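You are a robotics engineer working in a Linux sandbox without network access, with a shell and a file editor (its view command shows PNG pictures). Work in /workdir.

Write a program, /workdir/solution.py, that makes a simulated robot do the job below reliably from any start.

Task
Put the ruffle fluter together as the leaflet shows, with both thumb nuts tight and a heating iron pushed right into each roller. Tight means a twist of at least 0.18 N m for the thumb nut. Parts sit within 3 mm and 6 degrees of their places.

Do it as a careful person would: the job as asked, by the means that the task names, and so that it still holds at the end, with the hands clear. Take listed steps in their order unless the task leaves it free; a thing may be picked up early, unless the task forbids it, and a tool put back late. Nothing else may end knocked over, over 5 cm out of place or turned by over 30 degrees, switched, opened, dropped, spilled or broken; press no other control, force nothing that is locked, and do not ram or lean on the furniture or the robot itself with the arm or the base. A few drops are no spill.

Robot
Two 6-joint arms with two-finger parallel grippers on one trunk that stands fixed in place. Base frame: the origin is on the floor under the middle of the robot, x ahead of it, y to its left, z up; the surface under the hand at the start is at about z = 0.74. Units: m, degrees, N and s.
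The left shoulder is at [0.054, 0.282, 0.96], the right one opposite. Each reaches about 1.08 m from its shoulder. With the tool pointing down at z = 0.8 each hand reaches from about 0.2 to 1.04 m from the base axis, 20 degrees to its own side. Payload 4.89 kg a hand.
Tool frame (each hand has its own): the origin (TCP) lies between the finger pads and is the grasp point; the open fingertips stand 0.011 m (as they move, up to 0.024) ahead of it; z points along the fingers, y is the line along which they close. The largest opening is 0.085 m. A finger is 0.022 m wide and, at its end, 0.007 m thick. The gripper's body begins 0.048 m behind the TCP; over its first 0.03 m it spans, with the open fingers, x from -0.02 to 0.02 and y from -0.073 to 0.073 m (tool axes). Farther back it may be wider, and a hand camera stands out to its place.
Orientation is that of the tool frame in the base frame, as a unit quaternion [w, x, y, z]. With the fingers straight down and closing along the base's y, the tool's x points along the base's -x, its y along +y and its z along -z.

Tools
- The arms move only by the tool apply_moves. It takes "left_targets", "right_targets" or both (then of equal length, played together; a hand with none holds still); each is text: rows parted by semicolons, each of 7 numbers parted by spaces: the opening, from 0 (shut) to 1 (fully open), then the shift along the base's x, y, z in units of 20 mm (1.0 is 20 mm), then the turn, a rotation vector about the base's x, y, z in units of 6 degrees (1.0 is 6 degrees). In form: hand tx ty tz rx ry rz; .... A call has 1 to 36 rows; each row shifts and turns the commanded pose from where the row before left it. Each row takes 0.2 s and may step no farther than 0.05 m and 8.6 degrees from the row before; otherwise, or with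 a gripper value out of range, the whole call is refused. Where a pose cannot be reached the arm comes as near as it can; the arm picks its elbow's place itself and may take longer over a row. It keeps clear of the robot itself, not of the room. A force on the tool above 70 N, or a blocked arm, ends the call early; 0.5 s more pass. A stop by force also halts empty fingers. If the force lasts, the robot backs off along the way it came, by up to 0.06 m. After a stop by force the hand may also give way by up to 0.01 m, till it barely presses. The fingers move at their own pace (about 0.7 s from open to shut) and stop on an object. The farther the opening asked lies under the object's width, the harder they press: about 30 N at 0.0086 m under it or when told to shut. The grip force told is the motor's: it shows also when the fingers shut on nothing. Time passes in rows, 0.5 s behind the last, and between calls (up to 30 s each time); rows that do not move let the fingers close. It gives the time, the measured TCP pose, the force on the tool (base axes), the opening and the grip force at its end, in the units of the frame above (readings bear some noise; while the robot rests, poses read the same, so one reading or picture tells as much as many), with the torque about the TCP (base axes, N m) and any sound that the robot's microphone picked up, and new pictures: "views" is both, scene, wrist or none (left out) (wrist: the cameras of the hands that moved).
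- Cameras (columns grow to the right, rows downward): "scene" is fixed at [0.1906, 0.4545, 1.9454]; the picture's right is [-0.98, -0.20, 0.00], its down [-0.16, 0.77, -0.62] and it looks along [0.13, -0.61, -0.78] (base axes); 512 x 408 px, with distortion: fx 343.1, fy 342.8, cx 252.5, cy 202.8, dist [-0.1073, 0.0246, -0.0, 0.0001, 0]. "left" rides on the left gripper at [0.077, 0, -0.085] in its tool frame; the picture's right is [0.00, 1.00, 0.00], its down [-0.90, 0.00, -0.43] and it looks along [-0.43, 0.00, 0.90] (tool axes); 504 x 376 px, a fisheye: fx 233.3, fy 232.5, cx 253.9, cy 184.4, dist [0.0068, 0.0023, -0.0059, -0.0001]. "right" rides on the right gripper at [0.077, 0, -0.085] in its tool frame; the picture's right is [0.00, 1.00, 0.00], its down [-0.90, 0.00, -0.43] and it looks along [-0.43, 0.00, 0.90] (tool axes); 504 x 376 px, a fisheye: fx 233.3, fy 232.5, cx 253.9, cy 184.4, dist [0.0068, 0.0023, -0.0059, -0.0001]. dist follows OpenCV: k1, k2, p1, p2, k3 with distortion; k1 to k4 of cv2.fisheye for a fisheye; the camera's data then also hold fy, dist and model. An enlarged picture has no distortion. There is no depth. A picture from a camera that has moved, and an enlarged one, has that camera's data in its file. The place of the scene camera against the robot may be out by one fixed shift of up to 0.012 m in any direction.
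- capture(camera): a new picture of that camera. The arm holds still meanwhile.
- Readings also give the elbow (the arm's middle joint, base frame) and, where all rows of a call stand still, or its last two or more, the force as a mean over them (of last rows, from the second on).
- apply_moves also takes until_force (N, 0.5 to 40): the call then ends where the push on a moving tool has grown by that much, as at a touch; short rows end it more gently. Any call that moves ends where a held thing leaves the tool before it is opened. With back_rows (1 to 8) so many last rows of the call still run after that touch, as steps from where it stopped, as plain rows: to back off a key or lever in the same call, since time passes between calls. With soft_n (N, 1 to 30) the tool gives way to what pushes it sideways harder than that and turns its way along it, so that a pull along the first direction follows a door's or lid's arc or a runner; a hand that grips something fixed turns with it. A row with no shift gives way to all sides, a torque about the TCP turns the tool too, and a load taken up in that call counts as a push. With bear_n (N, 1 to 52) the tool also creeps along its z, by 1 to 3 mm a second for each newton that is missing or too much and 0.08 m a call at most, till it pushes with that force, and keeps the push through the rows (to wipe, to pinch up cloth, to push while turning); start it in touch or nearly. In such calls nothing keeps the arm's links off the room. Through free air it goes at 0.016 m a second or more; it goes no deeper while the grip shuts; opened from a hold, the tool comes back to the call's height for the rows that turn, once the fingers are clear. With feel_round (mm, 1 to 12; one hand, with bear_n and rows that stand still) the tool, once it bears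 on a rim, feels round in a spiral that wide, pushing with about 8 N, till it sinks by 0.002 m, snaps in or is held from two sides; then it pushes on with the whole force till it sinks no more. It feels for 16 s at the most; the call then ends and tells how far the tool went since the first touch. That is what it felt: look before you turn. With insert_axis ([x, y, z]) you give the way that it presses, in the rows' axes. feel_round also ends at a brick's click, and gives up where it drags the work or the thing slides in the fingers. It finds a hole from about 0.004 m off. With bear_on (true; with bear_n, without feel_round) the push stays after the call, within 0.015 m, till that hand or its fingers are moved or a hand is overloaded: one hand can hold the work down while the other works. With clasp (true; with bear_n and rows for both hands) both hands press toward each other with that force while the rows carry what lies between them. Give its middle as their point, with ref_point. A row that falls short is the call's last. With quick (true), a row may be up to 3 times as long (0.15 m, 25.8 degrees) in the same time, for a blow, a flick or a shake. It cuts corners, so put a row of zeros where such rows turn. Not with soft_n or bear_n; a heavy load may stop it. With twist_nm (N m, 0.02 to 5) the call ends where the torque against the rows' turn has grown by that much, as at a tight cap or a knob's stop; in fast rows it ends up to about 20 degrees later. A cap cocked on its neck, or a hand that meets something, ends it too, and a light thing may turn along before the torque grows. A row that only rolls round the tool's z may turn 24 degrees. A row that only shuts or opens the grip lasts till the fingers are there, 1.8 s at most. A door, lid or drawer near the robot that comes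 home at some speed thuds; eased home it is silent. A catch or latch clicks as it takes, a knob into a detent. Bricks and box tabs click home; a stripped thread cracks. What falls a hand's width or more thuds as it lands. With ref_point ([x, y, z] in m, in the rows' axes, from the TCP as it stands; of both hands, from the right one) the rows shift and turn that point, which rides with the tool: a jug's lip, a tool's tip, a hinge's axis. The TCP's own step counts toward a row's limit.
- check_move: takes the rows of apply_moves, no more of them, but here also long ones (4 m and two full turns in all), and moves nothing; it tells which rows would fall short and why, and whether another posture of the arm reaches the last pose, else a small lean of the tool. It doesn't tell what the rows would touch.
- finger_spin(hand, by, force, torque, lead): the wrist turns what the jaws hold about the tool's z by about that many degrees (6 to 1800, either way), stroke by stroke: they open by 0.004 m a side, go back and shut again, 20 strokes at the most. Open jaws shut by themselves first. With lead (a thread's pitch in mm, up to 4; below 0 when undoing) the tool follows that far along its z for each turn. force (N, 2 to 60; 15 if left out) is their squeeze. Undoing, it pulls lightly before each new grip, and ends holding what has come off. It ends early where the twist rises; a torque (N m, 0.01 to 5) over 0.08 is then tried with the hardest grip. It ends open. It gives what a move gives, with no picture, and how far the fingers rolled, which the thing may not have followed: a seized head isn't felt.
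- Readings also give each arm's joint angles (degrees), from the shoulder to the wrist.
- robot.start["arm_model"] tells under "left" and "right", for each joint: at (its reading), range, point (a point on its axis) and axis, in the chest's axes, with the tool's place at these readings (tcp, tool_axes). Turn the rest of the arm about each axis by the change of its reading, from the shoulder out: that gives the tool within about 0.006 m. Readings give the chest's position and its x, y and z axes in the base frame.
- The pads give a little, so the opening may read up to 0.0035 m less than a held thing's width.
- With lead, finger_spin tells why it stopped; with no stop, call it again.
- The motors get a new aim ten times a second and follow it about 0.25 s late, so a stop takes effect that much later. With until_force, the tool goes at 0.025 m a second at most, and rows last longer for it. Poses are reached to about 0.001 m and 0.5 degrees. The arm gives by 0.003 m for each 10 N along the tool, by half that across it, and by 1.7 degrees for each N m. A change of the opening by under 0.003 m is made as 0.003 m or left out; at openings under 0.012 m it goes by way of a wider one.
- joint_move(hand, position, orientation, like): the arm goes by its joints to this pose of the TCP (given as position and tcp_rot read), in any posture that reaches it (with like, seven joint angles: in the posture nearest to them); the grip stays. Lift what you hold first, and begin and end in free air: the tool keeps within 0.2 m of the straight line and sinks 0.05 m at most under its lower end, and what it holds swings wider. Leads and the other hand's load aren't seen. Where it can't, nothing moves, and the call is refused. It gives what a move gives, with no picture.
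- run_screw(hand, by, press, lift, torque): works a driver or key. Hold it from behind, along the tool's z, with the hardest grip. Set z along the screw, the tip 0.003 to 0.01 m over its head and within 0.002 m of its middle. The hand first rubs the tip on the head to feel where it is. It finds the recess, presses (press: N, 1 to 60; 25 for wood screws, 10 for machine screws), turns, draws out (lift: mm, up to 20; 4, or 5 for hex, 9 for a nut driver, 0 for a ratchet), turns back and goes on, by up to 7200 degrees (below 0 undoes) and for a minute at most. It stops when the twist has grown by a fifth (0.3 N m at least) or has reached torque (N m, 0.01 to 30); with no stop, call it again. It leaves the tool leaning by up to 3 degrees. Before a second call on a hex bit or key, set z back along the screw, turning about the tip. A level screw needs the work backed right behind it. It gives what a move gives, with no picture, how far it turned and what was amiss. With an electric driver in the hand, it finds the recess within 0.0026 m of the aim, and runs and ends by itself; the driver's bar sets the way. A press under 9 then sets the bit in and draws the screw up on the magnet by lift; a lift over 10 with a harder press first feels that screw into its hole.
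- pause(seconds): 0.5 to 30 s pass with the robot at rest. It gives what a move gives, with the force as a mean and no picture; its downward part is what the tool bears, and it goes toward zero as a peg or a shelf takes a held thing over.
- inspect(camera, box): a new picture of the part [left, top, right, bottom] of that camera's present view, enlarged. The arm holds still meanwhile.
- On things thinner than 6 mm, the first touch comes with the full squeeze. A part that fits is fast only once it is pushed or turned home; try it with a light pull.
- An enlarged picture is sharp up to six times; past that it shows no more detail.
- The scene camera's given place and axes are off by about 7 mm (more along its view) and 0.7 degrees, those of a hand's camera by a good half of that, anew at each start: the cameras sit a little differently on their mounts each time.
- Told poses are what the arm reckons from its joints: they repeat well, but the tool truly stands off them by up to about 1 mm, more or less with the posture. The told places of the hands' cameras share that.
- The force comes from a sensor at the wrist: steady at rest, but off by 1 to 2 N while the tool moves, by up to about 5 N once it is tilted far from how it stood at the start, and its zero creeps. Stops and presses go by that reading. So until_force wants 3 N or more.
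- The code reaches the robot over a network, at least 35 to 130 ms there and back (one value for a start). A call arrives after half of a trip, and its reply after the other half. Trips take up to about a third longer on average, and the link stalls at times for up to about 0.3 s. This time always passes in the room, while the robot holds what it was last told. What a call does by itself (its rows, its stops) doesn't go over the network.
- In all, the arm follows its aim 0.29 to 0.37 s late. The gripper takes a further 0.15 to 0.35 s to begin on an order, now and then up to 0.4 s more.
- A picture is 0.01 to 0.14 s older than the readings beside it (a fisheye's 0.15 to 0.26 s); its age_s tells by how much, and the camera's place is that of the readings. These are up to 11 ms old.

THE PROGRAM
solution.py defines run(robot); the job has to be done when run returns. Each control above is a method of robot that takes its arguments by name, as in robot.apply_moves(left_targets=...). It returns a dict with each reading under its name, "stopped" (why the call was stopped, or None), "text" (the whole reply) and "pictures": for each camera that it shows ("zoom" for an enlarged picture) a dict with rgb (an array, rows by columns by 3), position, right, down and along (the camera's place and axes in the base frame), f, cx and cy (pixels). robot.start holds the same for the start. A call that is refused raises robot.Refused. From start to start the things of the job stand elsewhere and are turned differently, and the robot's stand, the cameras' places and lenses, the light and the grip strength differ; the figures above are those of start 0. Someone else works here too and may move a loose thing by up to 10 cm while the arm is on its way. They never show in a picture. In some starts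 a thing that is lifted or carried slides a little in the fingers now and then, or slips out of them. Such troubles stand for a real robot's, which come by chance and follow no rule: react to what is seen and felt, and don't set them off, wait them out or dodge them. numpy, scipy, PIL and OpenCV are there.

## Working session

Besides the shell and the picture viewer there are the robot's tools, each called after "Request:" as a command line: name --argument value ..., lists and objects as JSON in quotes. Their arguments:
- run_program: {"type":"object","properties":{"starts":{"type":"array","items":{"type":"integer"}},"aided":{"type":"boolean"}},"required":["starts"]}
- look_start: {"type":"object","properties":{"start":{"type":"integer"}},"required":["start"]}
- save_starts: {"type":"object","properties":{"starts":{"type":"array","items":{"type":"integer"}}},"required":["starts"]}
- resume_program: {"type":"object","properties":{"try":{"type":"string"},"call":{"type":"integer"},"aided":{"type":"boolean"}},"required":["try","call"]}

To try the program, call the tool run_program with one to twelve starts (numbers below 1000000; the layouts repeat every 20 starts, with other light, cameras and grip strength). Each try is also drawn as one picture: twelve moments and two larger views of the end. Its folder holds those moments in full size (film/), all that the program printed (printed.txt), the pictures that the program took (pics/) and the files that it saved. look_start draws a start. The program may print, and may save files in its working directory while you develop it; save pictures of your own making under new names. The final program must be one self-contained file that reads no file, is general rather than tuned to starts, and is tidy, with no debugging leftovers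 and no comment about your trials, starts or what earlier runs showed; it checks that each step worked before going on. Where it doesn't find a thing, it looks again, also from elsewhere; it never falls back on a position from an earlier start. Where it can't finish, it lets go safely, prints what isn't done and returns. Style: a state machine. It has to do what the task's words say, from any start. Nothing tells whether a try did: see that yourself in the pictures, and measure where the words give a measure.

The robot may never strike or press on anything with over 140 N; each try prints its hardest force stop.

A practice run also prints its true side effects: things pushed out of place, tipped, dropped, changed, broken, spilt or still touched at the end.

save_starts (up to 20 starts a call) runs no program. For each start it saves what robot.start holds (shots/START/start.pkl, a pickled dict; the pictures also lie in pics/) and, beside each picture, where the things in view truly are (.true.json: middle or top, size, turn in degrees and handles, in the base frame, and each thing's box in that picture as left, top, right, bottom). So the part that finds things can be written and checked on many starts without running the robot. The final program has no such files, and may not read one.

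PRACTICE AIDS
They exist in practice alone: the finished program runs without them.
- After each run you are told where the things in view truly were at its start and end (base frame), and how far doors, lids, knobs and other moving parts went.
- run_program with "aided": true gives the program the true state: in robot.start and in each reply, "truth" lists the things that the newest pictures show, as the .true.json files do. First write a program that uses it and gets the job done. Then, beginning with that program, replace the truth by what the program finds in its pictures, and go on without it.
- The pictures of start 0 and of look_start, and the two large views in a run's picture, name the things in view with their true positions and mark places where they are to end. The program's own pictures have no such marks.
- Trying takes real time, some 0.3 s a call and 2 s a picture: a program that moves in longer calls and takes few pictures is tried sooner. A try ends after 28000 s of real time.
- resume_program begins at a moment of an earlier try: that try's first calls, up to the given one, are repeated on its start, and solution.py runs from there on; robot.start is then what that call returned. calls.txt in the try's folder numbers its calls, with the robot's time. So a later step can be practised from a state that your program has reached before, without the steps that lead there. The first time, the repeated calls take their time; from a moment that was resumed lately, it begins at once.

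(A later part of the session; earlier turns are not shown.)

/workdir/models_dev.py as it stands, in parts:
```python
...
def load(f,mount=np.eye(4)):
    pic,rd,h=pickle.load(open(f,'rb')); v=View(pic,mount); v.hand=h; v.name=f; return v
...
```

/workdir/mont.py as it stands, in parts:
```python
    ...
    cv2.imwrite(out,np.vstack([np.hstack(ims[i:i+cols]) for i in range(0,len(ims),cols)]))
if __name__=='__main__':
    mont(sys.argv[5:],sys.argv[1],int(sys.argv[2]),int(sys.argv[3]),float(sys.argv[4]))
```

```bash
cd /workdir; cat src/a_geom.py src/b_shape.py src/c_parts.py
```

```text
import enum
import functools
import itertools
from dataclasses import dataclass, field

import cv2
import numpy as np
from scipy.spatial import ConvexHull
from scipy.spatial.transform import Rotation

MM = 1e-3
X, Y, Z = np.eye(3)


# ---------------------------------------------------------------- poses (4 x 4 matrices, metres)

def unit(v):
    v = np.asarray(v, float)
    return v / np.maximum(np.linalg.norm(v, axis=-1, keepdims=True), 1e-12)


def make_pose(axes=np.eye(3), place=(0, 0, 0)):
    pose = np.eye(4)
    pose[:3, :3], pose[:3, 3] = axes, place
    return pose


def shift(x=0.0, y=0.0, z=0.0):
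    return make_pose(place=(x, y, z))


def turn(axis, degrees):
    return make_pose(Rotation.from_rotvec(np.radians(degrees) * unit(axis)).as_matrix())


def twist(v):
    """The pose for a shift v[:3] and a rotation vector v[3:]."""
    return make_pose(cv2.Rodrigues(np.array(v[3:6], float))[0], v[:3])


def untwist(pose):
    return np.r_[pose[:3, 3], Rotation.from_matrix(pose[:3, :3]).as_rotvec()]


def inverse(pose):
    return make_pose(pose[:3, :3].T, -pose[:3, :3].T @ pose[:3, 3])


def carry(pose, points):
    return np.asarray(points) @ pose[:3, :3].T + pose[:3, 3]


def moved(pose, by):
    return shift(*by) @ pose


def at_height(pose, z):
    return moved(pose, (0, 0, z - pose[2, 3]))


def squared_up(axes):
    u, _, vt = np.linalg.svd(axes)
    return u @ vt


def gap(a, b):
    """Distance (m) and angle (degrees) between two poses."""
    v = untwist(inverse(a) @ b)
    return np.linalg.norm(v[:3]), np.degrees(np.linalg.norm(v[3:]))


def angle_between(a, b):
    return np.degrees(np.arccos(np.clip(unit(a) @ unit(b), -1, 1)))


def heading(v):
    return np.degrees(np.arctan2(v[1], v[0]))


def between(a, b, share):
    """The pose that lies that share of the straight way from a to b."""
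    spin = Rotation.from_matrix(b[:3, :3] @ a[:3, :3].T).as_rotvec()
    return make_pose(Rotation.from_rotvec(spin * share).as_matrix() @ a[:3, :3],
                     a[:3, 3] + share * (b[:3, 3] - a[:3, 3]))


# ---------------------------------------------------------------- shapes

class Shape:
    """A rigid thing: convex solids, which hide and obstruct, and the edges that pictures show.

    It is built from figures in millimetres and answers in metres."""

    FACES = 14

    def __init__(self, spacing):
        self.spacing = spacing
        self.solids, self.corners, self.rods = [], [], []
        self.points, self.tangents, self.lines = [], [], []

    def solid(self, corners):
        corners = np.array(corners, float) * MM
        planes = np.unique(np.round(ConvexHull(corners).equations, 7), axis=0)
        self.solids.append(planes[np.arange(self.FACES) % len(planes)])
        self.corners.append(corners)

    def block(self, xs, ys, zs):
        self.solid(list(itertools.product(xs, ys, zs)))

    def edge(self, a, b, line=False):
        """A straight edge, or a thin painted line."""
        a, b = np.array(a, float), np.array(b, float)
        n = max(1, int(np.linalg.norm(b - a) / self.spacing + 0.37))
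        self.points += list((a + np.outer((np.arange(n) + 0.5) / n, b - a)) * MM)
        self.tangents += [unit(b - a)] * n
        self.lines += [line] * n

    def path(self, points, closed=False, line=False):
        points = list(points) + [points[0]] * closed
            self.edge(a, b, line)

    def arc(self, centre, u, v, radius, degrees=360):
        n = max(degrees // 30, int(radius * np.radians(degrees) / self.spacing + 0.37))
        for a in np.radians((np.arange(n) + 0.5) / n * degrees):
            self.points.append((centre + radius * (np.cos(a) * u + np.sin(a) * v)) * MM)
            self.tangents.append(np.cos(a) * v - np.sin(a) * u)
            self.lines.append(False)

    def box(self, xs, ys, zs):
        self.block(xs, ys, zs)
        ring = [(xs[0], ys[0]), (xs[1], ys[0]), (xs[1], ys[1]), (xs[0], ys[1])]
        for z in zs:
            self.path([(*p, z) for p in ring], closed=True)
        for p in ring:
            self.edge((*p, zs[0]), (*p, zs[1]))

    def rod(self, a, b, radius, end_radius=None, rims=(True, True)):
        """A cylinder or cone from a to b."""
        a, b = np.array(a, float), np.array(b, float)
        radii = radius, end_radius or radius
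        u = unit(np.cross(b - a, Y))
        v = np.cross(unit(b - a), u)
        ring = [np.cos(t) * u + np.sin(t) * v for t in np.arange(12) * np.pi / 6]
        self.solid([c + r * d for c, r in zip((a, b), radii) for d in ring])
        share = np.arange(0.5, max(1, int(np.linalg.norm(b - a) / self.spacing + 0.37)))
        share /= len(share)
        self.rods += [np.r_[(a + s * (b - a)) * MM, unit(b - a), np.interp(s, (0, 1), radii) * MM]
                      for s in share]
        for centre, r, shown in zip((a, b), radii, rims):
            if shown:
                self.arc(centre, u, v, r)

    def finish(self):
        self.solids = np.array(self.solids)
        self.points, self.tangents = np.array(self.points), np.array(self.tangents)
        self.lines, self.rods = np.array(self.lines), np.reshape(self.rods, (-1, 7))
        self.hull = np.vstack(self.corners)
        self.middle = (self.hull.min(0) + self.hull.max(0)) / 2
        self.radius = np.linalg.norm(self.hull - self.middle, axis=1).max()
        return self

    def hides(self, points, eye, skin=0.25 * MM):
        """Which points lie behind a solid for an eye at that place."""
        normals, offsets = self.solids[..., :3], self.solids[..., 3] + skin
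        outside = np.tensordot(points, normals, (1, 2)) + offsets
        rate = (normals @ eye + offsets) - outside
        rate[np.abs(rate) < 1e-12] = 1e-12
        crossing = -outside / rate
        enter = np.where(rate < 0, crossing, 0).max(2)
        leave = np.where(rate > 0, crossing, 1).min(2)
        return (enter < leave).any(1)

    def distance(self, points):
        """A lower bound of each point's distance from the solids, negative inside."""
        return (np.tensordot(points, self.solids[..., :3], (1, 2)) + self.solids[..., 3]).max(2).min(1)

    def outline(self, eye):
        """The edge points, their directions and their kind, as an eye at that place sees them."""
        centres, axes, radii = self.rods[:, :3], self.rods[:, 3:6], self.rods[:, 6:]
        side = unit(np.cross(axes, eye - centres)) * radii
        points = np.vstack([self.points, centres + side, centres - side])
        tangents = np.vstack([self.tangents, axes, axes])
        lines = np.r_[self.lines, np.zeros(2 * len(axes), bool)]
        across = np.linalg.norm(np.cross(tangents, unit(points - eye)), axis=1) > 0.3
        seen = across & ~self.hides(points, eye)
        return points[seen], tangents[seen], lines[seen]


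# ---------------------------------------------------------------- the fluter and the gripper
# The fluter's axes: x along the rollers towards the crank, y to the rear, z up from the table.

FORK, STUD, STUD_TOP = 58, 19, 131


def frame_shape(spacing):
    shape = Shape(spacing)

    def ring(x0, x1, y0, y1, z):
        return [(x0, y0, z), (x1, y0, z), (x1, y1, z), (x0, y1, z)]

    shape.block((-85, 85), (-70, 46), (0, 11.5))
    shape.path(ring(-84.7, 84.7, -69.6, 45.6, 11.5), closed=True)
    shape.path(ring(-80, 80, -65, 41, 12), closed=True, line=True)
    for side in (-1, 1):
        x = side * FORK
        for y in (-57, 33):
            shape.arc(np.array([side * 73, y, 13.1]), X, Y, 3.7)
        shape.block((x - 6, x + 6), (-25, 25), (12, 33.8))
        shape.path(ring(x - 6, x + 6, -25, 25, 12), closed=True)
        shape.path(ring(x - 6, x + 6, -12, 12, 33.8), closed=True)
        for rear in (-1, 1):
            foot = ring(x - 5.95, x + 5.95, rear * 12, rear * 25, 33.8)
            neck = ring(x - 5.95, x + 5.95, rear * 12, rear * 25, 104.8)
            head = ring(x - 4.05, x + 4.05, rear * 14, rear * 25, 108.8)
            shape.solid(foot + neck + head)
            shape.path(neck[3:] + neck[:3])
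            shape.path(head, closed=True)
            for k in range(4):
                shape.path([foot[k] if k < 2 else (*foot[k][:2], 12), neck[k], head[k]])
        for px, py, foot, tip in ((x, STUD, 108.8, STUD_TOP - 0.2), (x, -STUD, 108.8, 117.8),
                                  (side * 20, -45, 12, 29.9)):
            shape.rod((px, py, foot), (px, py, tip - 1.2), 3, rims=(False, True))
            shape.arc(np.array([px, py, tip]), X, Y, 1.8)
    return shape.finish()


def slider_shape(height, groove_below, groove_above):
    """A block with two flanges at either end, which runs between the posts of a fork."""
    shape = Shape(1.8)
    half, slot, core, end, groove = 9.4, 6.45, 11.55, 15.95, 7.3
    shape.block((-half, half), (-core, core), (groove * groove_below, height - groove * groove_above))
    for rear in (-1, 1):
        shape.block((-half, half), (rear * groove, rear * core), (0, height))
        for side in (-1, 1):
            shape.block((side * slot, side * half), (rear * core, rear * end), (0, height))
        corners = [(x, rear * y) for x, y in ((-half, end), (-slot, end), (-slot, core),
                                              (slot, core), (slot, end), (half, end))]
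        for corner in corners:
            shape.edge((*corner, 0), (*corner, height))
        for z, grooved in ((0, groove_below), (height, groove_above)):
            inner = rear * groove * grooved
            shape.path([(*p, z) for p in [(-half, inner), *corners, (half, inner)]], closed=grooved)
    for z, grooved, inward in ((0, groove_below, Z), (height, groove_above, -Z)):
        for side in (-1, 1) if grooved else ():
            shape.arc(np.array([side * half, 0, z]), Y, inward, groove, 180)
    return shape.finish()


def roller_shape(crank):
    shape = Shape(2.5)
    shape.rod((-47, 0, 0), (47, 0, 0), 14.5)
    shape.rod((-47, 0, 0), (-72, 0, 0), 7, rims=(False, True))
    shape.rod((47, 0, 0), (72, 0, 0), 7, rims=(False, True))
    shape.arc(-72 * X, Y, Z, 4.5)
    if crank:
        shape.box((71.8, 76.5), (-7, 7), (-34.5, 8.5))
        shape.rod((76.5, 0, -28), (103, 0, -28), 4, 7, rims=(False, False))
        shape.rod((103, 0, -28), (110.5, 0, -28), 7, 4, rims=(False, True))
    else:
        shape.arc(72 * X, Y, Z, 4.5)
    return shape.finish()


def iron_shape():
    """Its origin is at the shoulder of the handle."""
    shape = Shape(2)
    shape.rod((0, 0, 0), (100, 0, 0), 4, rims=(False, True))
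    shape.rod((-25.5, 0, 0), (0, 0, 0), 6.8)
    return shape.finish()


def yoke_shape():
    shape = Shape(2.5)
    shape.box((-69.9, 69.9), (-26.9, 26.9), (0, 6.8))
    shape.box((-24.6, 24.6), (-7, 7), (6.8, 26.3))
    for side, rear in itertools.product((-1, 1), repeat=2):
        shape.arc(np.array([side * FORK, rear * STUD, 6.9]), X, Y, 3.7)
    return shape.finish()


def nut_shape():
    shape = Shape(1.5)
    shape.rod((0, 0, 0), (0, 0, 5), 8)
    shape.rod((0, 0, 5), (0, 0, 15.7), 12.7)
    for z in (0, 16):
        shape.arc(z * Z, X, Y, 3.2)
    return shape.finish()


def feed_shape():
    shape = Shape(2.5)
    shape.box((-35.9, 35.9), (-14.9, 14.9), (0, 47.9))
    for side in (-1, 1):
        shape.box((side * 32.1, side * 35.9), (-14.9, 14.9), (47.9, 53.7))
        for z in (0, 47.9):
            shape.arc(np.array([side * 20, 0, z]), X, Y, 3.6)
    return shape.finish()


FULL_OPENING = 85 * MM
CAMERA = make_pose(np.array([[0, -0.9026, -0.4305], [1, 0, 0], [0, -0.4305, 0.9026]]), (0.077, 0, -0.085))


def tip_reach(opening):
    """How far the fingertips stand ahead of the TCP."""
    return np.interp(opening / MM, (0, 18, 30, 38, 51, 62, 72, 85),
                     (24.0, 24.1, 23.4, 22.6, 20.6, 18.4, 15.6, 10.8)) * MM


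@functools.lru_cache(maxsize=None)
def gripper_shape(opening_mm):
    shape = Shape(5)
    half, tip = opening_mm / 2, tip_reach(opening_mm * MM) / MM
    driver = np.interp(opening_mm, (0, 42, 85), (57, 63, 64)), np.interp(opening_mm, (0, 42, 85), (-64, -76, -88))

    def link(width, *joints):
        shape.solid([(x, side * y + dy, z + dz) for y, z in joints for x in (-width, width)
                     for dy, dz in ((-6.5, 0), (0, 6.5), (6.5, 0), (0, -6.5))])

    for side in (-1, 1):
        shape.solid([(sx * x, side * y, z) for sx in (-1, 1) for y in (half, half + 7)
                     for x, z in ((8, tip), (11, tip - 3), (11, tip - 38))])
        shape.block((-8, 8), (side * (half + 7), side * (half + 14)), (tip - 45, tip - 6))
        link(19.5, (12.7, -77), (half + 9, tip - 44))
        link(14, (half + 9, tip - 44), (half + 27, tip - 51))
        link(14, (half + 27, tip - 51), driver)
    shape.solid([(x, s * y, z) for x in (-19.5, 19.5) for s in (-1, 1) for y, z in ((21, -48), (44, -82), (60, -100))])
    shape.rod((0, 0, -96), (0, 0, -290), 41)
    shape.block((-56, -29), (-18, 18), (-118, -79))
    shape.block((64, 101), (-15, 15), (-119, -87))
    return shape.finish()
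```

```bash
cd /workdir; cat src/d_view.py src/e_arm.py t_survey.py
```

```text
# ---------------------------------------------------------------- pictures

class View:
    """An enlarged picture and its camera. `mount` corrects the camera's told pose."""

    def __init__(self, picture, mount):
        axes = squared_up(np.array([picture[k] for k in ("right", "down", "along")], float).T)
        self.told = make_pose(axes, picture["position"])
        self.pose = self.told @ mount
        self.f, self.centre = picture["f"], np.array([picture["cx"], picture["cy"]])
        self.rgb = np.asarray(picture["rgb"], np.float32)
        self.size = np.array(self.rgb.shape[1::-1])
        self.tone = cv2.GaussianBlur(np.log(self.rgb + 25), (0, 0), 0.7)
        self.hiders = []
        self._responses = {}

    @property
    def eye(self):
        return self.pose[:3, 3]

    def pixels(self, in_camera):
        return self.centre + self.f * in_camera[..., :2] / np.maximum(in_camera[..., 2:], 1e-3)

    def project(self, points):
        return self.pixels(carry(inverse(self.pose), points))

    def on_level(self, pixels, z):
        """Where the rays through these pixels meet the level z."""
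        flat = (np.asarray(pixels, float) - self.centre) / self.f
        rays = np.concatenate([flat, np.ones_like(flat[..., :1])], -1) @ self.pose[:3, :3].T
        return self.eye + rays * (z - self.eye[2]) / np.minimum(rays[..., 2:], -1e-3)

    def scale(self, point):
        """Pixels for each metre at that point."""
        return self.f / max(carry(inverse(self.pose), point)[2], 0.01)

    def inside(self, pixels, margin=3):
        return ((pixels >= margin) & (pixels < self.size - 1 - margin)).all(-1)

    def sample(self, image, pixels):
        grid = np.asarray(pixels, np.float32).reshape(len(pixels), -1, 2)
        values = cv2.remap(image, grid, None, cv2.INTER_LINEAR, borderMode=cv2.BORDER_REPLICATE)
        return values.reshape(*np.shape(pixels)[:-1], -1)

    def hidden(self, points):
        covered = np.zeros(len(points), bool)
        for shape, pose in self.hiders:
            back = inverse(pose)
            local, eye = carry(back, points), carry(back, self.eye)
            off = np.linalg.norm(np.cross(unit(local - eye), shape.middle - eye), axis=1)
            near = ~covered & (off < shape.radius)
            if near.any():
                covered[near] = shape.hides(local[near], eye)
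        return covered

    def edges(self, shape, pose, margin=3):
        """The shape's edge points that this picture shows: (points, pixels, normals, lines)."""
        points, tangents, lines = shape.outline(carry(inverse(pose), self.eye))
        world = carry(pose, points)
        pixels = self.project(world)
        along = unit(self.project(carry(pose, points + 0.1 * MM * tangents)) - pixels)
        keep = self.inside(pixels, margin)
        keep[keep] = ~self.hidden(world[keep])
        return points[keep], pixels[keep], (along[:, ::-1] * (1, -1))[keep], lines[keep]

    def responses(self, spread):
        """For each of eight directions, how clearly an edge of that direction runs near each pixel."""
        if spread not in self._responses:
            gx, gy = (cv2.Sobel(self.tone, cv2.CV_32F, *d, scale=1 / 8) for d in ((1, 0), (0, 1)))
            xx, yy, xy = (cv2.GaussianBlur((a * b).sum(2), (0, 0), 0.8)
                          for a, b in ((gx, gx), (gy, gy), (gx, gy)))
            strength = np.sqrt(np.hypot(xx - yy, 2 * xy))
            direction = np.arctan2(2 * xy, xx - yy) / 2
            clear = np.clip((strength - 1.5 * np.median(strength)) / 0.035, 0, 1)
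            disc = cv2.getStructuringElement(cv2.MORPH_ELLIPSE, (2 * spread + 1,) * 2)
            maps = [clear * np.cos(direction - k * np.pi / 8) ** 12 for k in range(8)]
            self._responses[spread] = np.array([cv2.dilate(m.astype(np.float32), disc) for m in maps])
        return self._responses[spread]


def direction_bins(normals):
    return np.round(np.arctan2(normals[:, 1], normals[:, 0]) / (np.pi / 8)).astype(int) % 8


@dataclass
class Matches:
    """Edge points of a shape and the lines in a picture on which they were found."""
    view: View
    points: np.ndarray
    normals: np.ndarray
    offsets: np.ndarray
    weights: np.ndarray

    def errors(self, pose, camera):
        pixels = self.view.pixels(carry(inverse(camera) @ pose, self.points))
        return (pixels * self.normals).sum(1) - self.offsets


def match_edges(view, shape, pose, reach):
    """Looks across each edge, up to `reach` pixels either way, for the best step in colour."""
    points, pixels, normals, lines = view.edges(shape, pose)
    if not len(points):
        return Matches(view, points, normals, np.zeros(0), np.zeros(0))
    steps = np.arange(-np.ceil(reach) - 3, np.ceil(reach) + 3.1, 0.5)
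    along = normals[:, ::-1] * (1, -1)
    grid = (pixels[:, None, None] + steps[:, None, None] * normals[:, None, None]
            + np.array([-2, -1, 0, 1, 2])[:, None] * along[:, None, None])
    profile = view.sample(view.tone, grid).mean(2)
    step = np.linalg.norm(profile[:, 5:-3] - profile[:, 3:-5], axis=2)
    yellow = profile[..., 0] - profile[..., 2]
    ridge = np.maximum(yellow[:, 4:-4] - (yellow[:, :-8] + yellow[:, 8:]) / 2, 0) / 2
    strength, steps = np.where(lines[:, None], ridge, step), steps[4:-4]
    before, here, after = strength[:, :-2], strength[:, 1:-1], strength[:, 2:]
    merit = np.sqrt(np.minimum(here, 0.12)) * np.exp(-0.5 * (steps[1:-1] / (0.7 * reach)) ** 2)
    merit = np.where((here >= before) & (here > after), merit, 0)
    rows, best = np.arange(len(points)), merit.argmax(1)
    before, here, after = before[rows, best], here[rows, best], after[rows, best]
    found = steps[1:-1][best] + 0.25 * (before - after) / np.minimum(before - 2 * here + after, -1e-6)
    weights = np.clip((here - 0.008) / 0.03, 0, 1) * (merit[rows, best] > 0)
    found = np.where(weights > 0, found, 0)
    return Matches(view, points, normals, (pixels * normals).sum(1) + found, weights)


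def robust_step(errors_of, values, weights, scale, pull):
    """One Gauss-Newton step on the weighted errors; `pull` holds each value near zero."""
    errors = errors_of(values)
    jacobian = np.array([(errors_of(values + d) - errors) / 1e-6 for d in np.eye(len(values)) * 1e-6]).T
    change = np.zeros(len(values))
    for _ in range(4):
        w = weights / (1 + ((errors + jacobian @ change) / scale) ** 2) ** 2
        normal = jacobian.T @ (jacobian * w[:, None]) + np.diag(pull ** 2)
        change = -np.linalg.solve(normal, jacobian.T @ (w * errors) + pull ** 2 * values)
    return values + change


def support(views, shape, pose):
    """The share of the shape's visible edges that the pictures bear out, and how many there are."""
    good = count = 0
    for view in views:
        m = match_edges(view, shape, pose, 2)
        good += (m.weights * (np.abs(m.errors(pose, view.pose)) < 1.2)).sum()
        count += len(m.weights)
    return good / max(count, 1), count


def refine(views, shape, place, leeway, reach=2.5 * MM):
    """Fits the pose place(values) to the pictures; each value is known to about its `leeway`."""
    values = np.zeros(len(leeway))
    for share in (1, 1, 0.6, 0.35, 0.2, 0.1, 0.1):
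        pose = place(values)
        reaches = [max(2.0, share * reach * v.scale(carry(pose, shape.middle))) for v in views]
        found = [match_edges(v, shape, pose, r) for v, r in zip(views, reaches)]

        def errors_of(trial):
            trial_pose = place(trial)
            return np.concatenate([m.errors(trial_pose, m.view.pose) for m in found])

        scale = np.concatenate([np.full(len(m.weights), 0.45 * r) for m, r in zip(found, reaches)])
        weights = np.concatenate([m.weights for m in found])
        values = robust_step(errors_of, values, weights, scale, 2 / np.asarray(leeway))
    return place(values)


def sweep(view, shape, pose, radius, spread=1, about=None):
    """Slides the shape's outline over the picture. Gives its scores and the shifts in pixels."""
    _, pixels, normals, lines = view.edges(shape, pose, margin=-radius)
    stride = 2 * spread
    offsets = np.arange(-(radius // stride), radius // stride + 1) * stride
    shifts = np.stack(np.meshgrid(offsets, offsets), -1).reshape(-1, 2)
    every = max(1, len(pixels) // 160)
    pixels, bins = np.round(pixels[::every]).astype(int), direction_bins(normals[::every])
    if len(pixels) < 12:
        return np.zeros(len(shifts)), shifts
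    width, height = view.size
    columns = np.clip(pixels[:, :1] + offsets, 0, width - 1)
    rows = np.clip(pixels[:, 1:] + offsets, 0, height - 1) + bins[:, None] * height
    scores = view.responses(spread).ravel().take(rows[:, :, None] * width + columns[:, None, :])
    return scores.mean(0).ravel(), shifts


# ---------------------------------------------------------------- arms

class Trouble(Exception):
    """A step did not go as meant; the job takes stock and tries again."""


DOWN = np.diag([-1.0, 1.0, -1.0])


def tool_axes(yaw, lean):
    """Fingers down, turned by yaw (degrees) and then leant by the rotation vector `lean`."""
    return Rotation.from_rotvec(lean).as_matrix() @ turn(Z, yaw)[:3, :3] @ DOWN


class Arm:
    """One arm with its gripper and camera."""

    LONGEST, SHORTEST, OFFSET, WRIST, HAND = 0.812, 0.2, 0.134, 0.1, 0.242

    def __init__(self, robot, side):
        self.robot, self.side = robot, side
        self.sign = 1 if side == "left" else -1
        chest = np.array(robot.start["chest position"])
        self.base = chest + robot.start["arm_model"][side]["point"][0]
        self.lens = robot.start["pictures"][side]
        self.mount = np.eye(4)
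        self.told_camera = CAMERA
        self.asked = FULL_OPENING
        self.still = False
        self.read(robot.start)

    def read(self, reply):
        w, x, y, z = reply[self.side + "_tcp_rot"]
        self.pose = make_pose(Rotation.from_quat([x, y, z, w]).as_matrix(), reply[self.side + "_position"])
        self.force = np.array(reply[self.side + "_force"])
        self.torque = np.array(reply[self.side + "_ft_torque"])
        self.opening = reply[self.side + "_grip_width"]
        self.squeeze = reply[self.side + "_grasp_force"]
        self.text = reply["text"]
        return reply

    def linkage(self, pose):
        """The middles of the two wrist joints, and the hand's roll (degrees), at a tool pose."""
        outer = pose[:3, 3] - self.HAND * pose[:3, 2]
        out = (outer - self.base)[:2]
        pan = np.arctan2(out[1], out[0]) + self.sign * np.arcsin(min(1, self.OFFSET / np.linalg.norm(out)))
        across = np.array([-np.sin(pan), np.cos(pan), 0])
        forward = unit(np.cross(pose[:3, 2], across))
        inner = outer - self.WRIST * forward + self.sign * self.OFFSET * across
        roll = np.arctan2(-pose[:3, 1] @ -forward, -pose[:3, 0] @ forward)
        return outer, inner, np.degrees(roll), angle_between(pose[:3, 2], across)

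    def slack(self, pose):
        """How far (m) the pose lies inside the arm's range; negative if outside."""
        _, inner, roll, bend = self.linkage(pose)
        span = np.linalg.norm(inner - self.base)
        return min(self.LONGEST - span, span - self.SHORTEST,
                   (170 - abs(roll)) * 2 * MM, (65 - abs(bend - 90)) * 2 * MM)

    def bearing(self, place):
        """The direction (degrees) in which the arm stretches to that place."""
        out = (np.asarray(place) - self.base)[:2]
        return heading(out) + self.sign * np.degrees(np.arcsin(min(1, self.OFFSET / np.linalg.norm(out))))

    def yaw_and_lean(self, pose):
        axis = np.cross(-Z, pose[:3, 2])
        lean = unit(axis) * np.radians(angle_between(-Z, pose[:3, 2]))
        yaw = heading(-Rotation.from_rotvec(-lean).apply(pose[:3, 0]))
        ahead = self.bearing(pose[:3, 3] - self.HAND * pose[:3, 2])
        return ahead + (yaw - ahead + 180) % 360 - 180, lean

    def way(self, start, end, step):
        """Poses from start to end on a straight line, turning so that the wrist stays in its range."""
        (yaw0, lean0), (yaw1, lean1) = self.yaw_and_lean(start), self.yaw_and_lean(end)
        if gap(start, end)[1] < 20:
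            yaw1 = yaw0 + (yaw1 - yaw0 + 180) % 360 - 180
        degrees = np.hypot(yaw1 - yaw0, np.degrees(np.linalg.norm(lean1 - lean0)))
        n = int(max(gap(start, end)[0] / step, degrees / 7.5)) + 1
        return [make_pose(tool_axes(yaw0 + s * (yaw1 - yaw0), lean0 + s * (lean1 - lean0)),
                          start[:3, 3] + s * (end[:3, 3] - start[:3, 3])) for s in np.arange(1, n + 1) / n]

    def play(self, poses, **options):
        """Runs through the poses. Gives the reason if the robot stopped on the way."""
        rows, last = [], self.pose
        for pose in poses:
            spin = Rotation.from_matrix(pose[:3, :3] @ last[:3, :3].T).as_rotvec(degrees=True)
            row = (self.asked / FULL_OPENING, *(pose[:3, 3] - last[:3, 3]) / 0.02, *spin / 6)
            rows.append(" ".join(f"{v:.5f}" for v in row))
            last = pose
        self.still = False
        for first in range(0, len(rows), 36):
            targets = {self.side + "_targets": ";".join(rows[first:first + 36])}
            stopped = self.read(self.robot.apply_moves(**targets, **options))["stopped"]
            if stopped:
                return stopped
        return None

    def move(self, *waypoints, step=0.04, **options):
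        poses, last = [], self.pose
        for waypoint in waypoints:
            poses += self.way(last, waypoint, step)
            last = waypoint
        return self.play(poses, **options)

    def go(self, *waypoints, step=0.04):
        """A move through free air."""
        stopped = self.move(*waypoints, step=step)
        if stopped:
            raise Trouble(f"the {self.side} hand was stopped: {stopped}")
        if gap(self.pose, waypoints[-1])[0] > 8 * MM:
            raise Trouble(f"the {self.side} hand fell short of its aim")

    def trim(self, pose, within=0.4 * MM):
        """Takes out the small error that the joints' friction leaves."""
        for _ in range(4):
            distance, angle = gap(self.pose, pose)
            if distance < within and angle < 0.3:
                return
            self.go(pose)

    def set_opening(self, opening):
        self.asked = float(np.clip(opening, 0, FULL_OPENING))
        self.play([self.pose] * 3)

    def rest(self):
        if not self.still:
            self.read(self.robot.pause(seconds=0.6))
            self.still = True

    def camera(self, pose=None):
        return (self.pose if pose is None else pose) @ self.told_camera @ self.mount

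    def look(self, point, radius):
        """An enlarged picture of the ball of that radius round the point."""
        self.rest()
        local = carry(inverse(self.camera()), point)
        off_axis = np.radians(angle_between(Z, local))
        centre = (self.lens["cx"], self.lens["cy"]) + self.lens["f"] * off_axis * unit(local[:2])
        half = max(42, self.lens["f"] * np.arctan(radius / np.linalg.norm(local)))
        size = np.array(self.lens["rgb"].shape[1::-1])
        centre = np.clip(centre, 40, size - 40)
        box = np.r_[np.maximum(centre - half, 0), np.minimum(centre + half, size)]
        reply = self.robot.inspect(camera=self.side, box=[int(round(v)) for v in box])
        view = View(reply["pictures"]["zoom"], self.mount)
        self.told_camera = make_pose(CAMERA[:3, :3], carry(inverse(self.pose), view.told[:3, 3]))
        view.arm, view.tool = self, view.told @ inverse(self.told_camera)
        view.hiders = [(gripper_shape(round(self.opening / MM)), view.tool)]
        return view

    def viewpoint(self, point, distance, slant=0, azimuth=0, above_axis=16):
        """The tool pose from which the camera sees the point from that distance, on a ray that
        leaves the vertical by `slant` degrees, towards `azimuth` degrees off the arm's own bearing."""
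        yaw = self.bearing(point) + azimuth
        axes = turn(Z, yaw)[:3, :3] @ turn(Y, 25.5 - above_axis - slant)[:3, :3] @ DOWN
        ray = carry(turn(Z, yaw) @ turn(Y, -slant), -Z)
        return make_pose(axes, point - distance * ray - axes @ CAMERA[:3, 3])

    def steepest_viewpoint(self, point, distance, azimuth=0, least_slant=5):
        for slant in range(least_slant, 56, 5):
            pose = self.viewpoint(point, distance, slant, azimuth)
            if self.slack(pose) > 0.01:
                return pose
        return None


import pickle
def run(robot):
    arms={s:Arm(robot,s) for s in('left','right')}
    out=[]; orig=robot.inspect
    class R:
        def __getattr__(s,k): return getattr(robot,k)
        def inspect(s,**k):
            r=orig(**k); s.last=r['pictures']['zoom']; return r
    rr=R()
    for a in arms.values(): a.robot=rr
    home=lambda a:make_pose(DOWN,(0.42,a.sign*0.58,1.1))
    arms['left'].go(home(arms['left']))
    for side,ys in(('right',(-0.31,-0.07)),('left',(0.17,0.41))):
        a=arms[side]
        for y,xs in zip(ys,((0.43,0.67,0.91),(0.91,0.67,0.43))):
            for x in xs:
                P=np.array([x,y,0.75]); T=a.steepest_viewpoint(P,0.40)
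                a.go(T); v=a.look(P,0.15); out.append((rr.last,side,a.pose,P))
                o,i,roll,bend=a.linkage(a.pose)
                print(side,x,y,np.round(a.pose[:3,3],3),round(roll,1),round(bend,1),round(np.linalg.norm(i-a.base),3),[l for l in a.text.split('\n') if l.startswith(side+'_joint')]) if 0 else None
        a.go(home(a))
    pickle.dump(out,open('tiles.pkl','wb'))
```

Request:
run_program --starts '[0,1]'

```text
start 0: the program ran to its end; ended at 47 s after 39 calls; force stops 0; side effects: none; picture: runs/011_start0/film.png
truly, at the start (base frame, m): half bearing middle [0.43, 0.173, 0.748], turned 23.0 degrees; half bearing middle [0.412, 0.109, 0.748], turned -59.0 degrees; double bearing middle [0.665, 0.275, 0.755], turned -117.0 degrees; rubber buffer middle [0.517, -0.163, 0.747], turned -135.0 degrees; half bearing middle [0.796, 0.023, 0.748], turned 28.0 degrees; half bearing middle [0.491, 0.123, 0.748], turned -82.0 degrees; double bearing middle [0.58, 0.199, 0.755], turned 52.0 degrees; rubber buffer middle [0.571, 0.104, 0.747], turned 99.0 degrees; crank roller middle [0.464, -0.265, 0.755], turned 154.0 degrees; plain roller middle [0.686, -0.317, 0.784], turned -95.0 degrees; heating iron middle [0.74, -0.307, 0.774], turned -95.0 degrees; heating iron middle [0.785, -0.311, 0.774], turned -95.0 degrees; fluter yoke middle [0.67, 0.086, 0.753], turned -121.0 degrees; feed block middle [0.469, 0.003, 0.767], turned 94.0 degrees; thumb nut middle [0.732, -0.039, 0.748], turned -93.0 degrees; thumb nut middle [0.591, -0.176, 0.748], turned 46.0 degrees
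truly, at the end (base frame, m): half bearing middle [0.43, 0.173, 0.748], turned 23.0 degrees; half bearing middle [0.412, 0.109, 0.748], turned -59.0 degrees; double bearing middle [0.665, 0.275, 0.755], turned -117.0 degrees; rubber buffer middle [0.517, -0.163, 0.747], turned -135.0 degrees; half bearing middle [0.796, 0.023, 0.748], turned 28.0 degrees; half bearing middle [0.491, 0.123, 0.748], turned -82.0 degrees; double bearing middle [0.58, 0.199, 0.755], turned 52.0 degrees; rubber buffer middle [0.571, 0.104, 0.747], turned 99.0 degrees; crank roller middle [0.464, -0.265, 0.755], turned 154.0 degrees; plain roller middle [0.686, -0.317, 0.784], turned -95.0 degrees; heating iron middle [0.74, -0.307, 0.774], turned -95.0 degrees; heating iron middle [0.785, -0.311, 0.774], turned -95.0 degrees; fluter yoke middle [0.67, 0.086, 0.753], turned -121.0 degrees; feed block middle [0.469, 0.003, 0.767], turned 94.0 degrees; thumb nut middle [0.732, -0.039, 0.748], turned -93.0 degrees; thumb nut middle [0.591, -0.176, 0.748], turned 46.0 degrees

start 1: the program ran to its end; ended at 48 s after 39 calls; force stops 0; side effects: none; picture: runs/011_start1/film.png
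truly, at the start (base frame, m): half bearing middle [0.549, 0.324, 0.748], turned -46.0 degrees; half bearing middle [0.621, 0.164, 0.748], turned -74.0 degrees; double bearing middle [0.718, 0.256, 0.755], turned -120.0 degrees; rubber buffer middle [0.558, 0.2, 0.747], turned 11.0 degrees; half bearing middle [0.639, 0.238, 0.748], turned 69.0 degrees; half bearing middle [0.527, 0.1, 0.748], turned -89.0 degrees; double bearing middle [0.372, 0.203, 0.755], turned -69.0 degrees; rubber buffer middle [0.442, 0.387, 0.747], turned -113.0 degrees; crank roller middle [0.497, -0.057, 0.755], turned 84.0 degrees; plain roller middle [0.697, -0.254, 0.784], turned -87.0 degrees; heating iron middle [0.749, -0.237, 0.774], turned -87.0 degrees; heating iron middle [0.794, -0.235, 0.774], turned -87.0 degrees; fluter yoke middle [0.847, 0.336, 0.753], turned -169.0 degrees; feed block middle [0.766, 0.16, 0.767], turned -42.0 degrees; thumb nut middle [0.712, -0.014, 0.748], turned -66.0 degrees; thumb nut middle [0.814, -0.095, 0.748], turned -162.0 degrees
truly, at the end (base frame, m): half bearing middle [0.549, 0.324, 0.748], turned -46.0 degrees; half bearing middle [0.621, 0.164, 0.748], turned -74.0 degrees; double bearing middle [0.718, 0.256, 0.755], turned -120.0 degrees; rubber buffer middle [0.558, 0.2, 0.747], turned 11.0 degrees; half bearing middle [0.639, 0.238, 0.748], turned 69.0 degrees; half bearing middle [0.527, 0.1, 0.748], turned -89.0 degrees; double bearing middle [0.372, 0.203, 0.755], turned -69.0 degrees; rubber buffer middle [0.442, 0.387, 0.747], turned -113.0 degrees; crank roller middle [0.497, -0.057, 0.755], turned 84.0 degrees; plain roller middle [0.697, -0.254, 0.784], turned -87.0 degrees; heating iron middle [0.749, -0.237, 0.774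], turned -87.0 degrees; heating iron middle [0.794, -0.235, 0.774], turned -87.0 degrees; fluter yoke middle [0.847, 0.336, 0.753], turned -169.0 degrees; feed block middle [0.766, 0.16, 0.767], turned -42.0 degrees; thumb nut middle [0.712, -0.014, 0.748], turned -66.0 degrees; thumb nut middle [0.814, -0.095, 0.748], turned -162.0 degrees
```

```bash
cd /workdir; cat truth.py mont.py; cat models_dev.py | head -80; ls runs/011_start0; cat > tl.py <<'E'
import pickle,sys,numpy as np,cv2
from PIL import Image
def tiles(path): return pickle.load(open(path,'rb'))
if __name__=='__main__':
    t=tiles(sys.argv[1]); ims=[x[0]['rgb'] for x in t]
    print([i.shape for i in ims],[round(x[0]['f']) for x in t])
    # arrange: rows far->near, cols left->right
    P=np.array([x[3] for x in t]); W=np.zeros((3*504,4*504,3),np.uint8)
    for im,p in zip(ims,P):
        r=[.91,.67,.43].index(round(p[0],2)); c=[.41,.17,-.07,-.31].index(round(p[1],2))
        W[r*504:r*504+im.shape[0],c*504:c*504+im.shape[1]]=im[:504,:504]
    Image.fromarray(W).save(sys.argv[2])
E
python3 tl.py runs/011_start0/tiles.pkl v/t0.png; python3 tl.py runs/011_start1/tiles.pkl v/t1.png
```

```text
import json,glob
def truth(s):
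    out={}
    for c in ['scene','right','left']:
        for t in json.load(open(f'shots/{s}/pics/000_{c}.true.json'))['things']:
            out[(t['name'],tuple(t['centre']))]=t
    return sorted(out.values(),key=lambda t:t['name'])
if __name__=='__main__':
    import collections
    by=collections.defaultdict(list)
    for s in range(20):
        T=truth(s)
        print(s,len(T))
        for t in T: by[t['name']].append((s,t))
    for n,l in by.items():
        import numpy as np
        C=np.array([t['centre'] for s,t in l])
        print(n,len(l),C.min(0),C.max(0),set(tuple(t['size']) for s,t in l),collections.Counter(t['tilt'] for s,t in l), set(k for s,t in l for k in t))
    for n in ['crank roller','plain roller','heating iron','feed block','fluter yoke']:
        for s,t in by[n]: print(n,s,t['centre'],t['yaw'],t['tilt'])
import cv2,numpy as np,sys,os
def mont(files,out,cols=3,size=504,gain=1.0):
    ims=[]
    for f in files:
        im=cv2.imread(f); 
        if gain!=1: im=(255*(im/255.)**(1/gain)).astype(np.uint8)
        s=size/max(im.shape[:2]); im=cv2.resize(im,None,fx=s,fy=s,interpolation=cv2.INTER_AREA if s<1 else cv2.INTER_CUBIC)
        o=np.zeros((size,size,3),np.uint8); o[:im.shape[0],:im.shape[1]]=im[:size,:size]
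        cv2.putText(o,os.path.basename(f)[:-4],(5,15),0,0.5,(0,255,0),1); ims.append(o)
    while len(ims)%cols: ims.append(np.zeros_like(ims[0]))
    cv2.imwrite(out,np.vstack([np.hstack(ims[i:i+cols]) for i in range(0,len(ims),cols)]))
if __name__=='__main__':
    mont(sys.argv[5:],sys.argv[1],int(sys.argv[2]),int(sys.argv[3]),float(sys.argv[4]))
exec(open('/workdir/src/a_geom.py').read()); exec(open('/workdir/src/b_shape.py').read()); exec(open('/workdir/src/d_view.py').read())
import pickle
FR=dict(fx=58,px=6,yi=12.5,yo=25.5,seat=26,ch=103,top=108,cx=2,cy=2.5,sy=19,sr=3,pin=117,stud=130,plate=10,
        plx=82,ply0=-66,ply1=42,glx=79,gly0=-63,gly1=39,scx=73,scy0=-57,scy1=33,scr=3.5,scz=11,fpx=20,fpy=-45,fpr=2.5,fpz=30,cham=1.2)
def frame(d,sp=3):
    g=type('o',(),d); s=Shape(sp)
    s.block((-g.plx,g.plx),(g.ply0,g.ply1),(0,g.plate-0.5))
    ring=lambda x,y0,y1,z:[(-x,y0,z),(x,y0,z),(x,y1,z),(-x,y1,z)]
    s.path(ring(g.plx-.3,g.ply0+.3,g.ply1-.3,g.plate-.5),True)
    s.path(ring(g.glx,g.gly0,g.gly1,g.plate),True,line=True)
    for sx in(-1,1):
        for y in(g.scy0,g.scy1): s.arc(np.array([sx*g.scx,y,g.scz]),X,Y,g.scr)
        c=sx*g.fx
        s.block((c-g.px,c+g.px),(-g.yo,g.yo),(g.plate,g.seat))
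        s.path([(c-g.px,-g.yo,g.plate),(c+g.px,-g.yo,g.plate),(c+g.px,g.yo,g.plate),(c-g.px,g.yo,g.plate)],True)
        s.path([(c-g.px,-g.yi,g.seat),(c+g.px,-g.yi,g.seat),(c+g.px,g.yi,g.seat),(c-g.px,g.yi,g.seat)],True)
        for sy,tip in((-1,g.pin),(1,g.stud)):
            q=lambda a,b,z:[(c-a,sy*b,z),(c+a,sy*b,z),(c+a,sy*g.yo,z),(c-a,sy*g.yo,z)]
            foot,neck,head=q(g.px,g.yi,g.seat),q(g.px,g.yi,g.ch),q(g.px-g.cx,g.yi+g.cy,g.top)
            s.solid(foot+neck+head)
            s.path([neck[3],neck[0],neck[1],neck[2]]); s.path(head,True)
            for k in range(4): s.path([foot[k] if k<2 else (*foot[k][:2],g.plate),neck[k],head[k]])
            s.rod((c,sy*g.sy,g.top),(c,sy*g.sy,tip-g.cham),g.sr,rims=(False,True))
            s.arc(np.array([c,sy*g.sy,tip]),X,Y,g.sr-g.cham)
        s.rod((sx*g.fpx,g.fpy,g.plate),(sx*g.fpx,g.fpy,g.fpz-g.cham),g.fpr,rims=(False,True))
        s.arc(np.array([sx*g.fpx,g.fpy,g.fpz]),X,Y,g.fpr-g.cham)
    return s.finish()
def load(f,mount=np.eye(4)):
    pic,rd,h=pickle.load(open(f,'rb')); v=View(pic,mount); v.hand=h; v.name=f; return v
def draw(view,items,scale=1,gain=1.4):
    im=(255*(view.rgb[:,:,::-1]/255.)**(1/gain)).astype(np.uint8).copy()
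    im=cv2.resize(im,None,fx=scale,fy=scale,interpolation=cv2.INTER_CUBIC)
    for shape,pose in items:
        m=match_edges(view,shape,pose,2); e=m.errors(pose,view.pose)
        for p,ok in zip(view.project(carry(pose,m.points)),(np.abs(e)<1.2)&(m.weights>0.3)):
            cv2.circle(im,tuple(np.round(((p+.5)*scale-.5)*16).astype(int)),14,(0,255,0) if ok else (0,0,255),-1,cv2.LINE_AA,4)
    return im
def grid(ims,cols):
    h=max(i.shape[0] for i in ims); w=max(i.shape[1] for i in ims)
    ims=[cv2.copyMakeBorder(i,0,h-i.shape[0],0,w-i.shape[1],cv2.BORDER_CONSTANT) for i in ims]
    while len(ims)%cols: ims.append(np.zeros_like(ims[0]))
    return np.vstack([np.hstack(ims[i:i+cols]) for i in range(0,len(ims),cols)])
def hblock(d,sp=1.5):
    g=type('o',(),d); s=Shape(sp); h=g.h
    R=g.gr
    z0=R if g.below else 0; z1=h-R if g.above else h
    s.block((-g.w,g.w),(-g.core,g.core),(z0,z1))
    for sy in(-1,1):
        s.block((-g.w,g.w),sorted((sy*R,sy*g.core)),(0,h))
        for sx in(-1,1): s.block(sorted((sx*g.slot,sx*g.w)),sorted((sy*g.core,sy*g.l)),(0,h))
        end=[(-g.w,sy*g.l),(-g.slot,sy*g.l),(-g.slot,sy*g.core),(g.slot,sy*g.core),(g.slot,sy*g.l),(g.w,sy*g.l)]
        for p in end: s.edge((*p,0),(*p,h))
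        for z,groove in((0,g.below),(h,g.above)):
            r=R if groove else 0
            s.path([(*p,z) for p in [(-g.w,sy*r)]+end+[(g.w,sy*r)]],closed=bool(groove))
    for z,groove,up in((0,g.below,Z),(h,g.above,-Z)):
        if groove:
            for sx in(-1,1): s.arc(np.array([sx*g.w,0,z]),Y,up,R,180)
    return s.finish()
def yoke(d,sp=2.5):
    g=type('o',(),d); s=Shape(sp)
    s.box((-g.l,g.l),(-g.w,g.w),(0,g.t)); s.box((-g.hl,g.hl),(-g.hw,g.hw),(g.t,g.h))
    for sx in(-1,1):
        for sy in(-1,1): s.arc(np.array([sx*g.fx,sy*g.sy,g.t]),X,Y,g.r)
    return s.finish()
def feed(d,sp=2.5):
    g=type('o',(),d); s=Shape(sp)
    s.box((-g.l,g.l),(-g.w,g.w),(0,g.t))
    for sx in(-1,1):
        s.box(sorted((sx*g.fi,sx*g.l)),(-g.w,g.w),(g.t,g.h)); s.arc(np.array([sx*g.hx,0,g.t]),X,Y,g.r)
    return s.finish()
def nut(d,sp=1.5):
    g=type('o',(),d); s=Shape(sp)
    s.rod((0,0,0),(0,0,g.z),g.cr); s.rod((0,0,g.z),(0,0,g.h),g.R); s.arc(np.array([0,0,g.h]),X,Y,g.r)
    return s.finish()
def roller(d,sp=2.5):
    g=type('o',(),d); s=Shape(sp)
    s.rod((-g.b,0,0),(g.b,0,0),g.R); s.rod((-g.l,0,0),(-g.b,0,0),g.r,rims=(True,False)); s.rod((g.b,0,0),(g.l2,0,0),g.r,rims=(False,True))
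    s.arc(np.array([-g.l,0,0]),Y,Z,g.bore)
    if g.crank:
calls.txt
film
film.png
pics
printed.txt
solution.py
tiles.pkl
[(504, 504, 3), (504, 504, 3), (504, 504, 3), (504, 504, 3), (504, 504, 3), (504, 504, 3), (504, 504, 3), (504, 504, 3), (504, 504, 3), (504, 504, 3), (504, 504, 3), (504, 504, 3)] [576, 571, 572, 575, 575, 575, 576, 571, 576, 575, 578, 576]
[(504, 504, 3), (504, 504, 3), (504, 504, 3), (504, 504, 3), (504, 504, 3), (504, 504, 3), (504, 504, 3), (504, 504, 3), (504, 504, 3), (504, 504, 3), (504, 504, 3), (504, 504, 3)] [576, 573, 571, 576, 576, 576, 574, 575, 575, 572, 573, 575]
```

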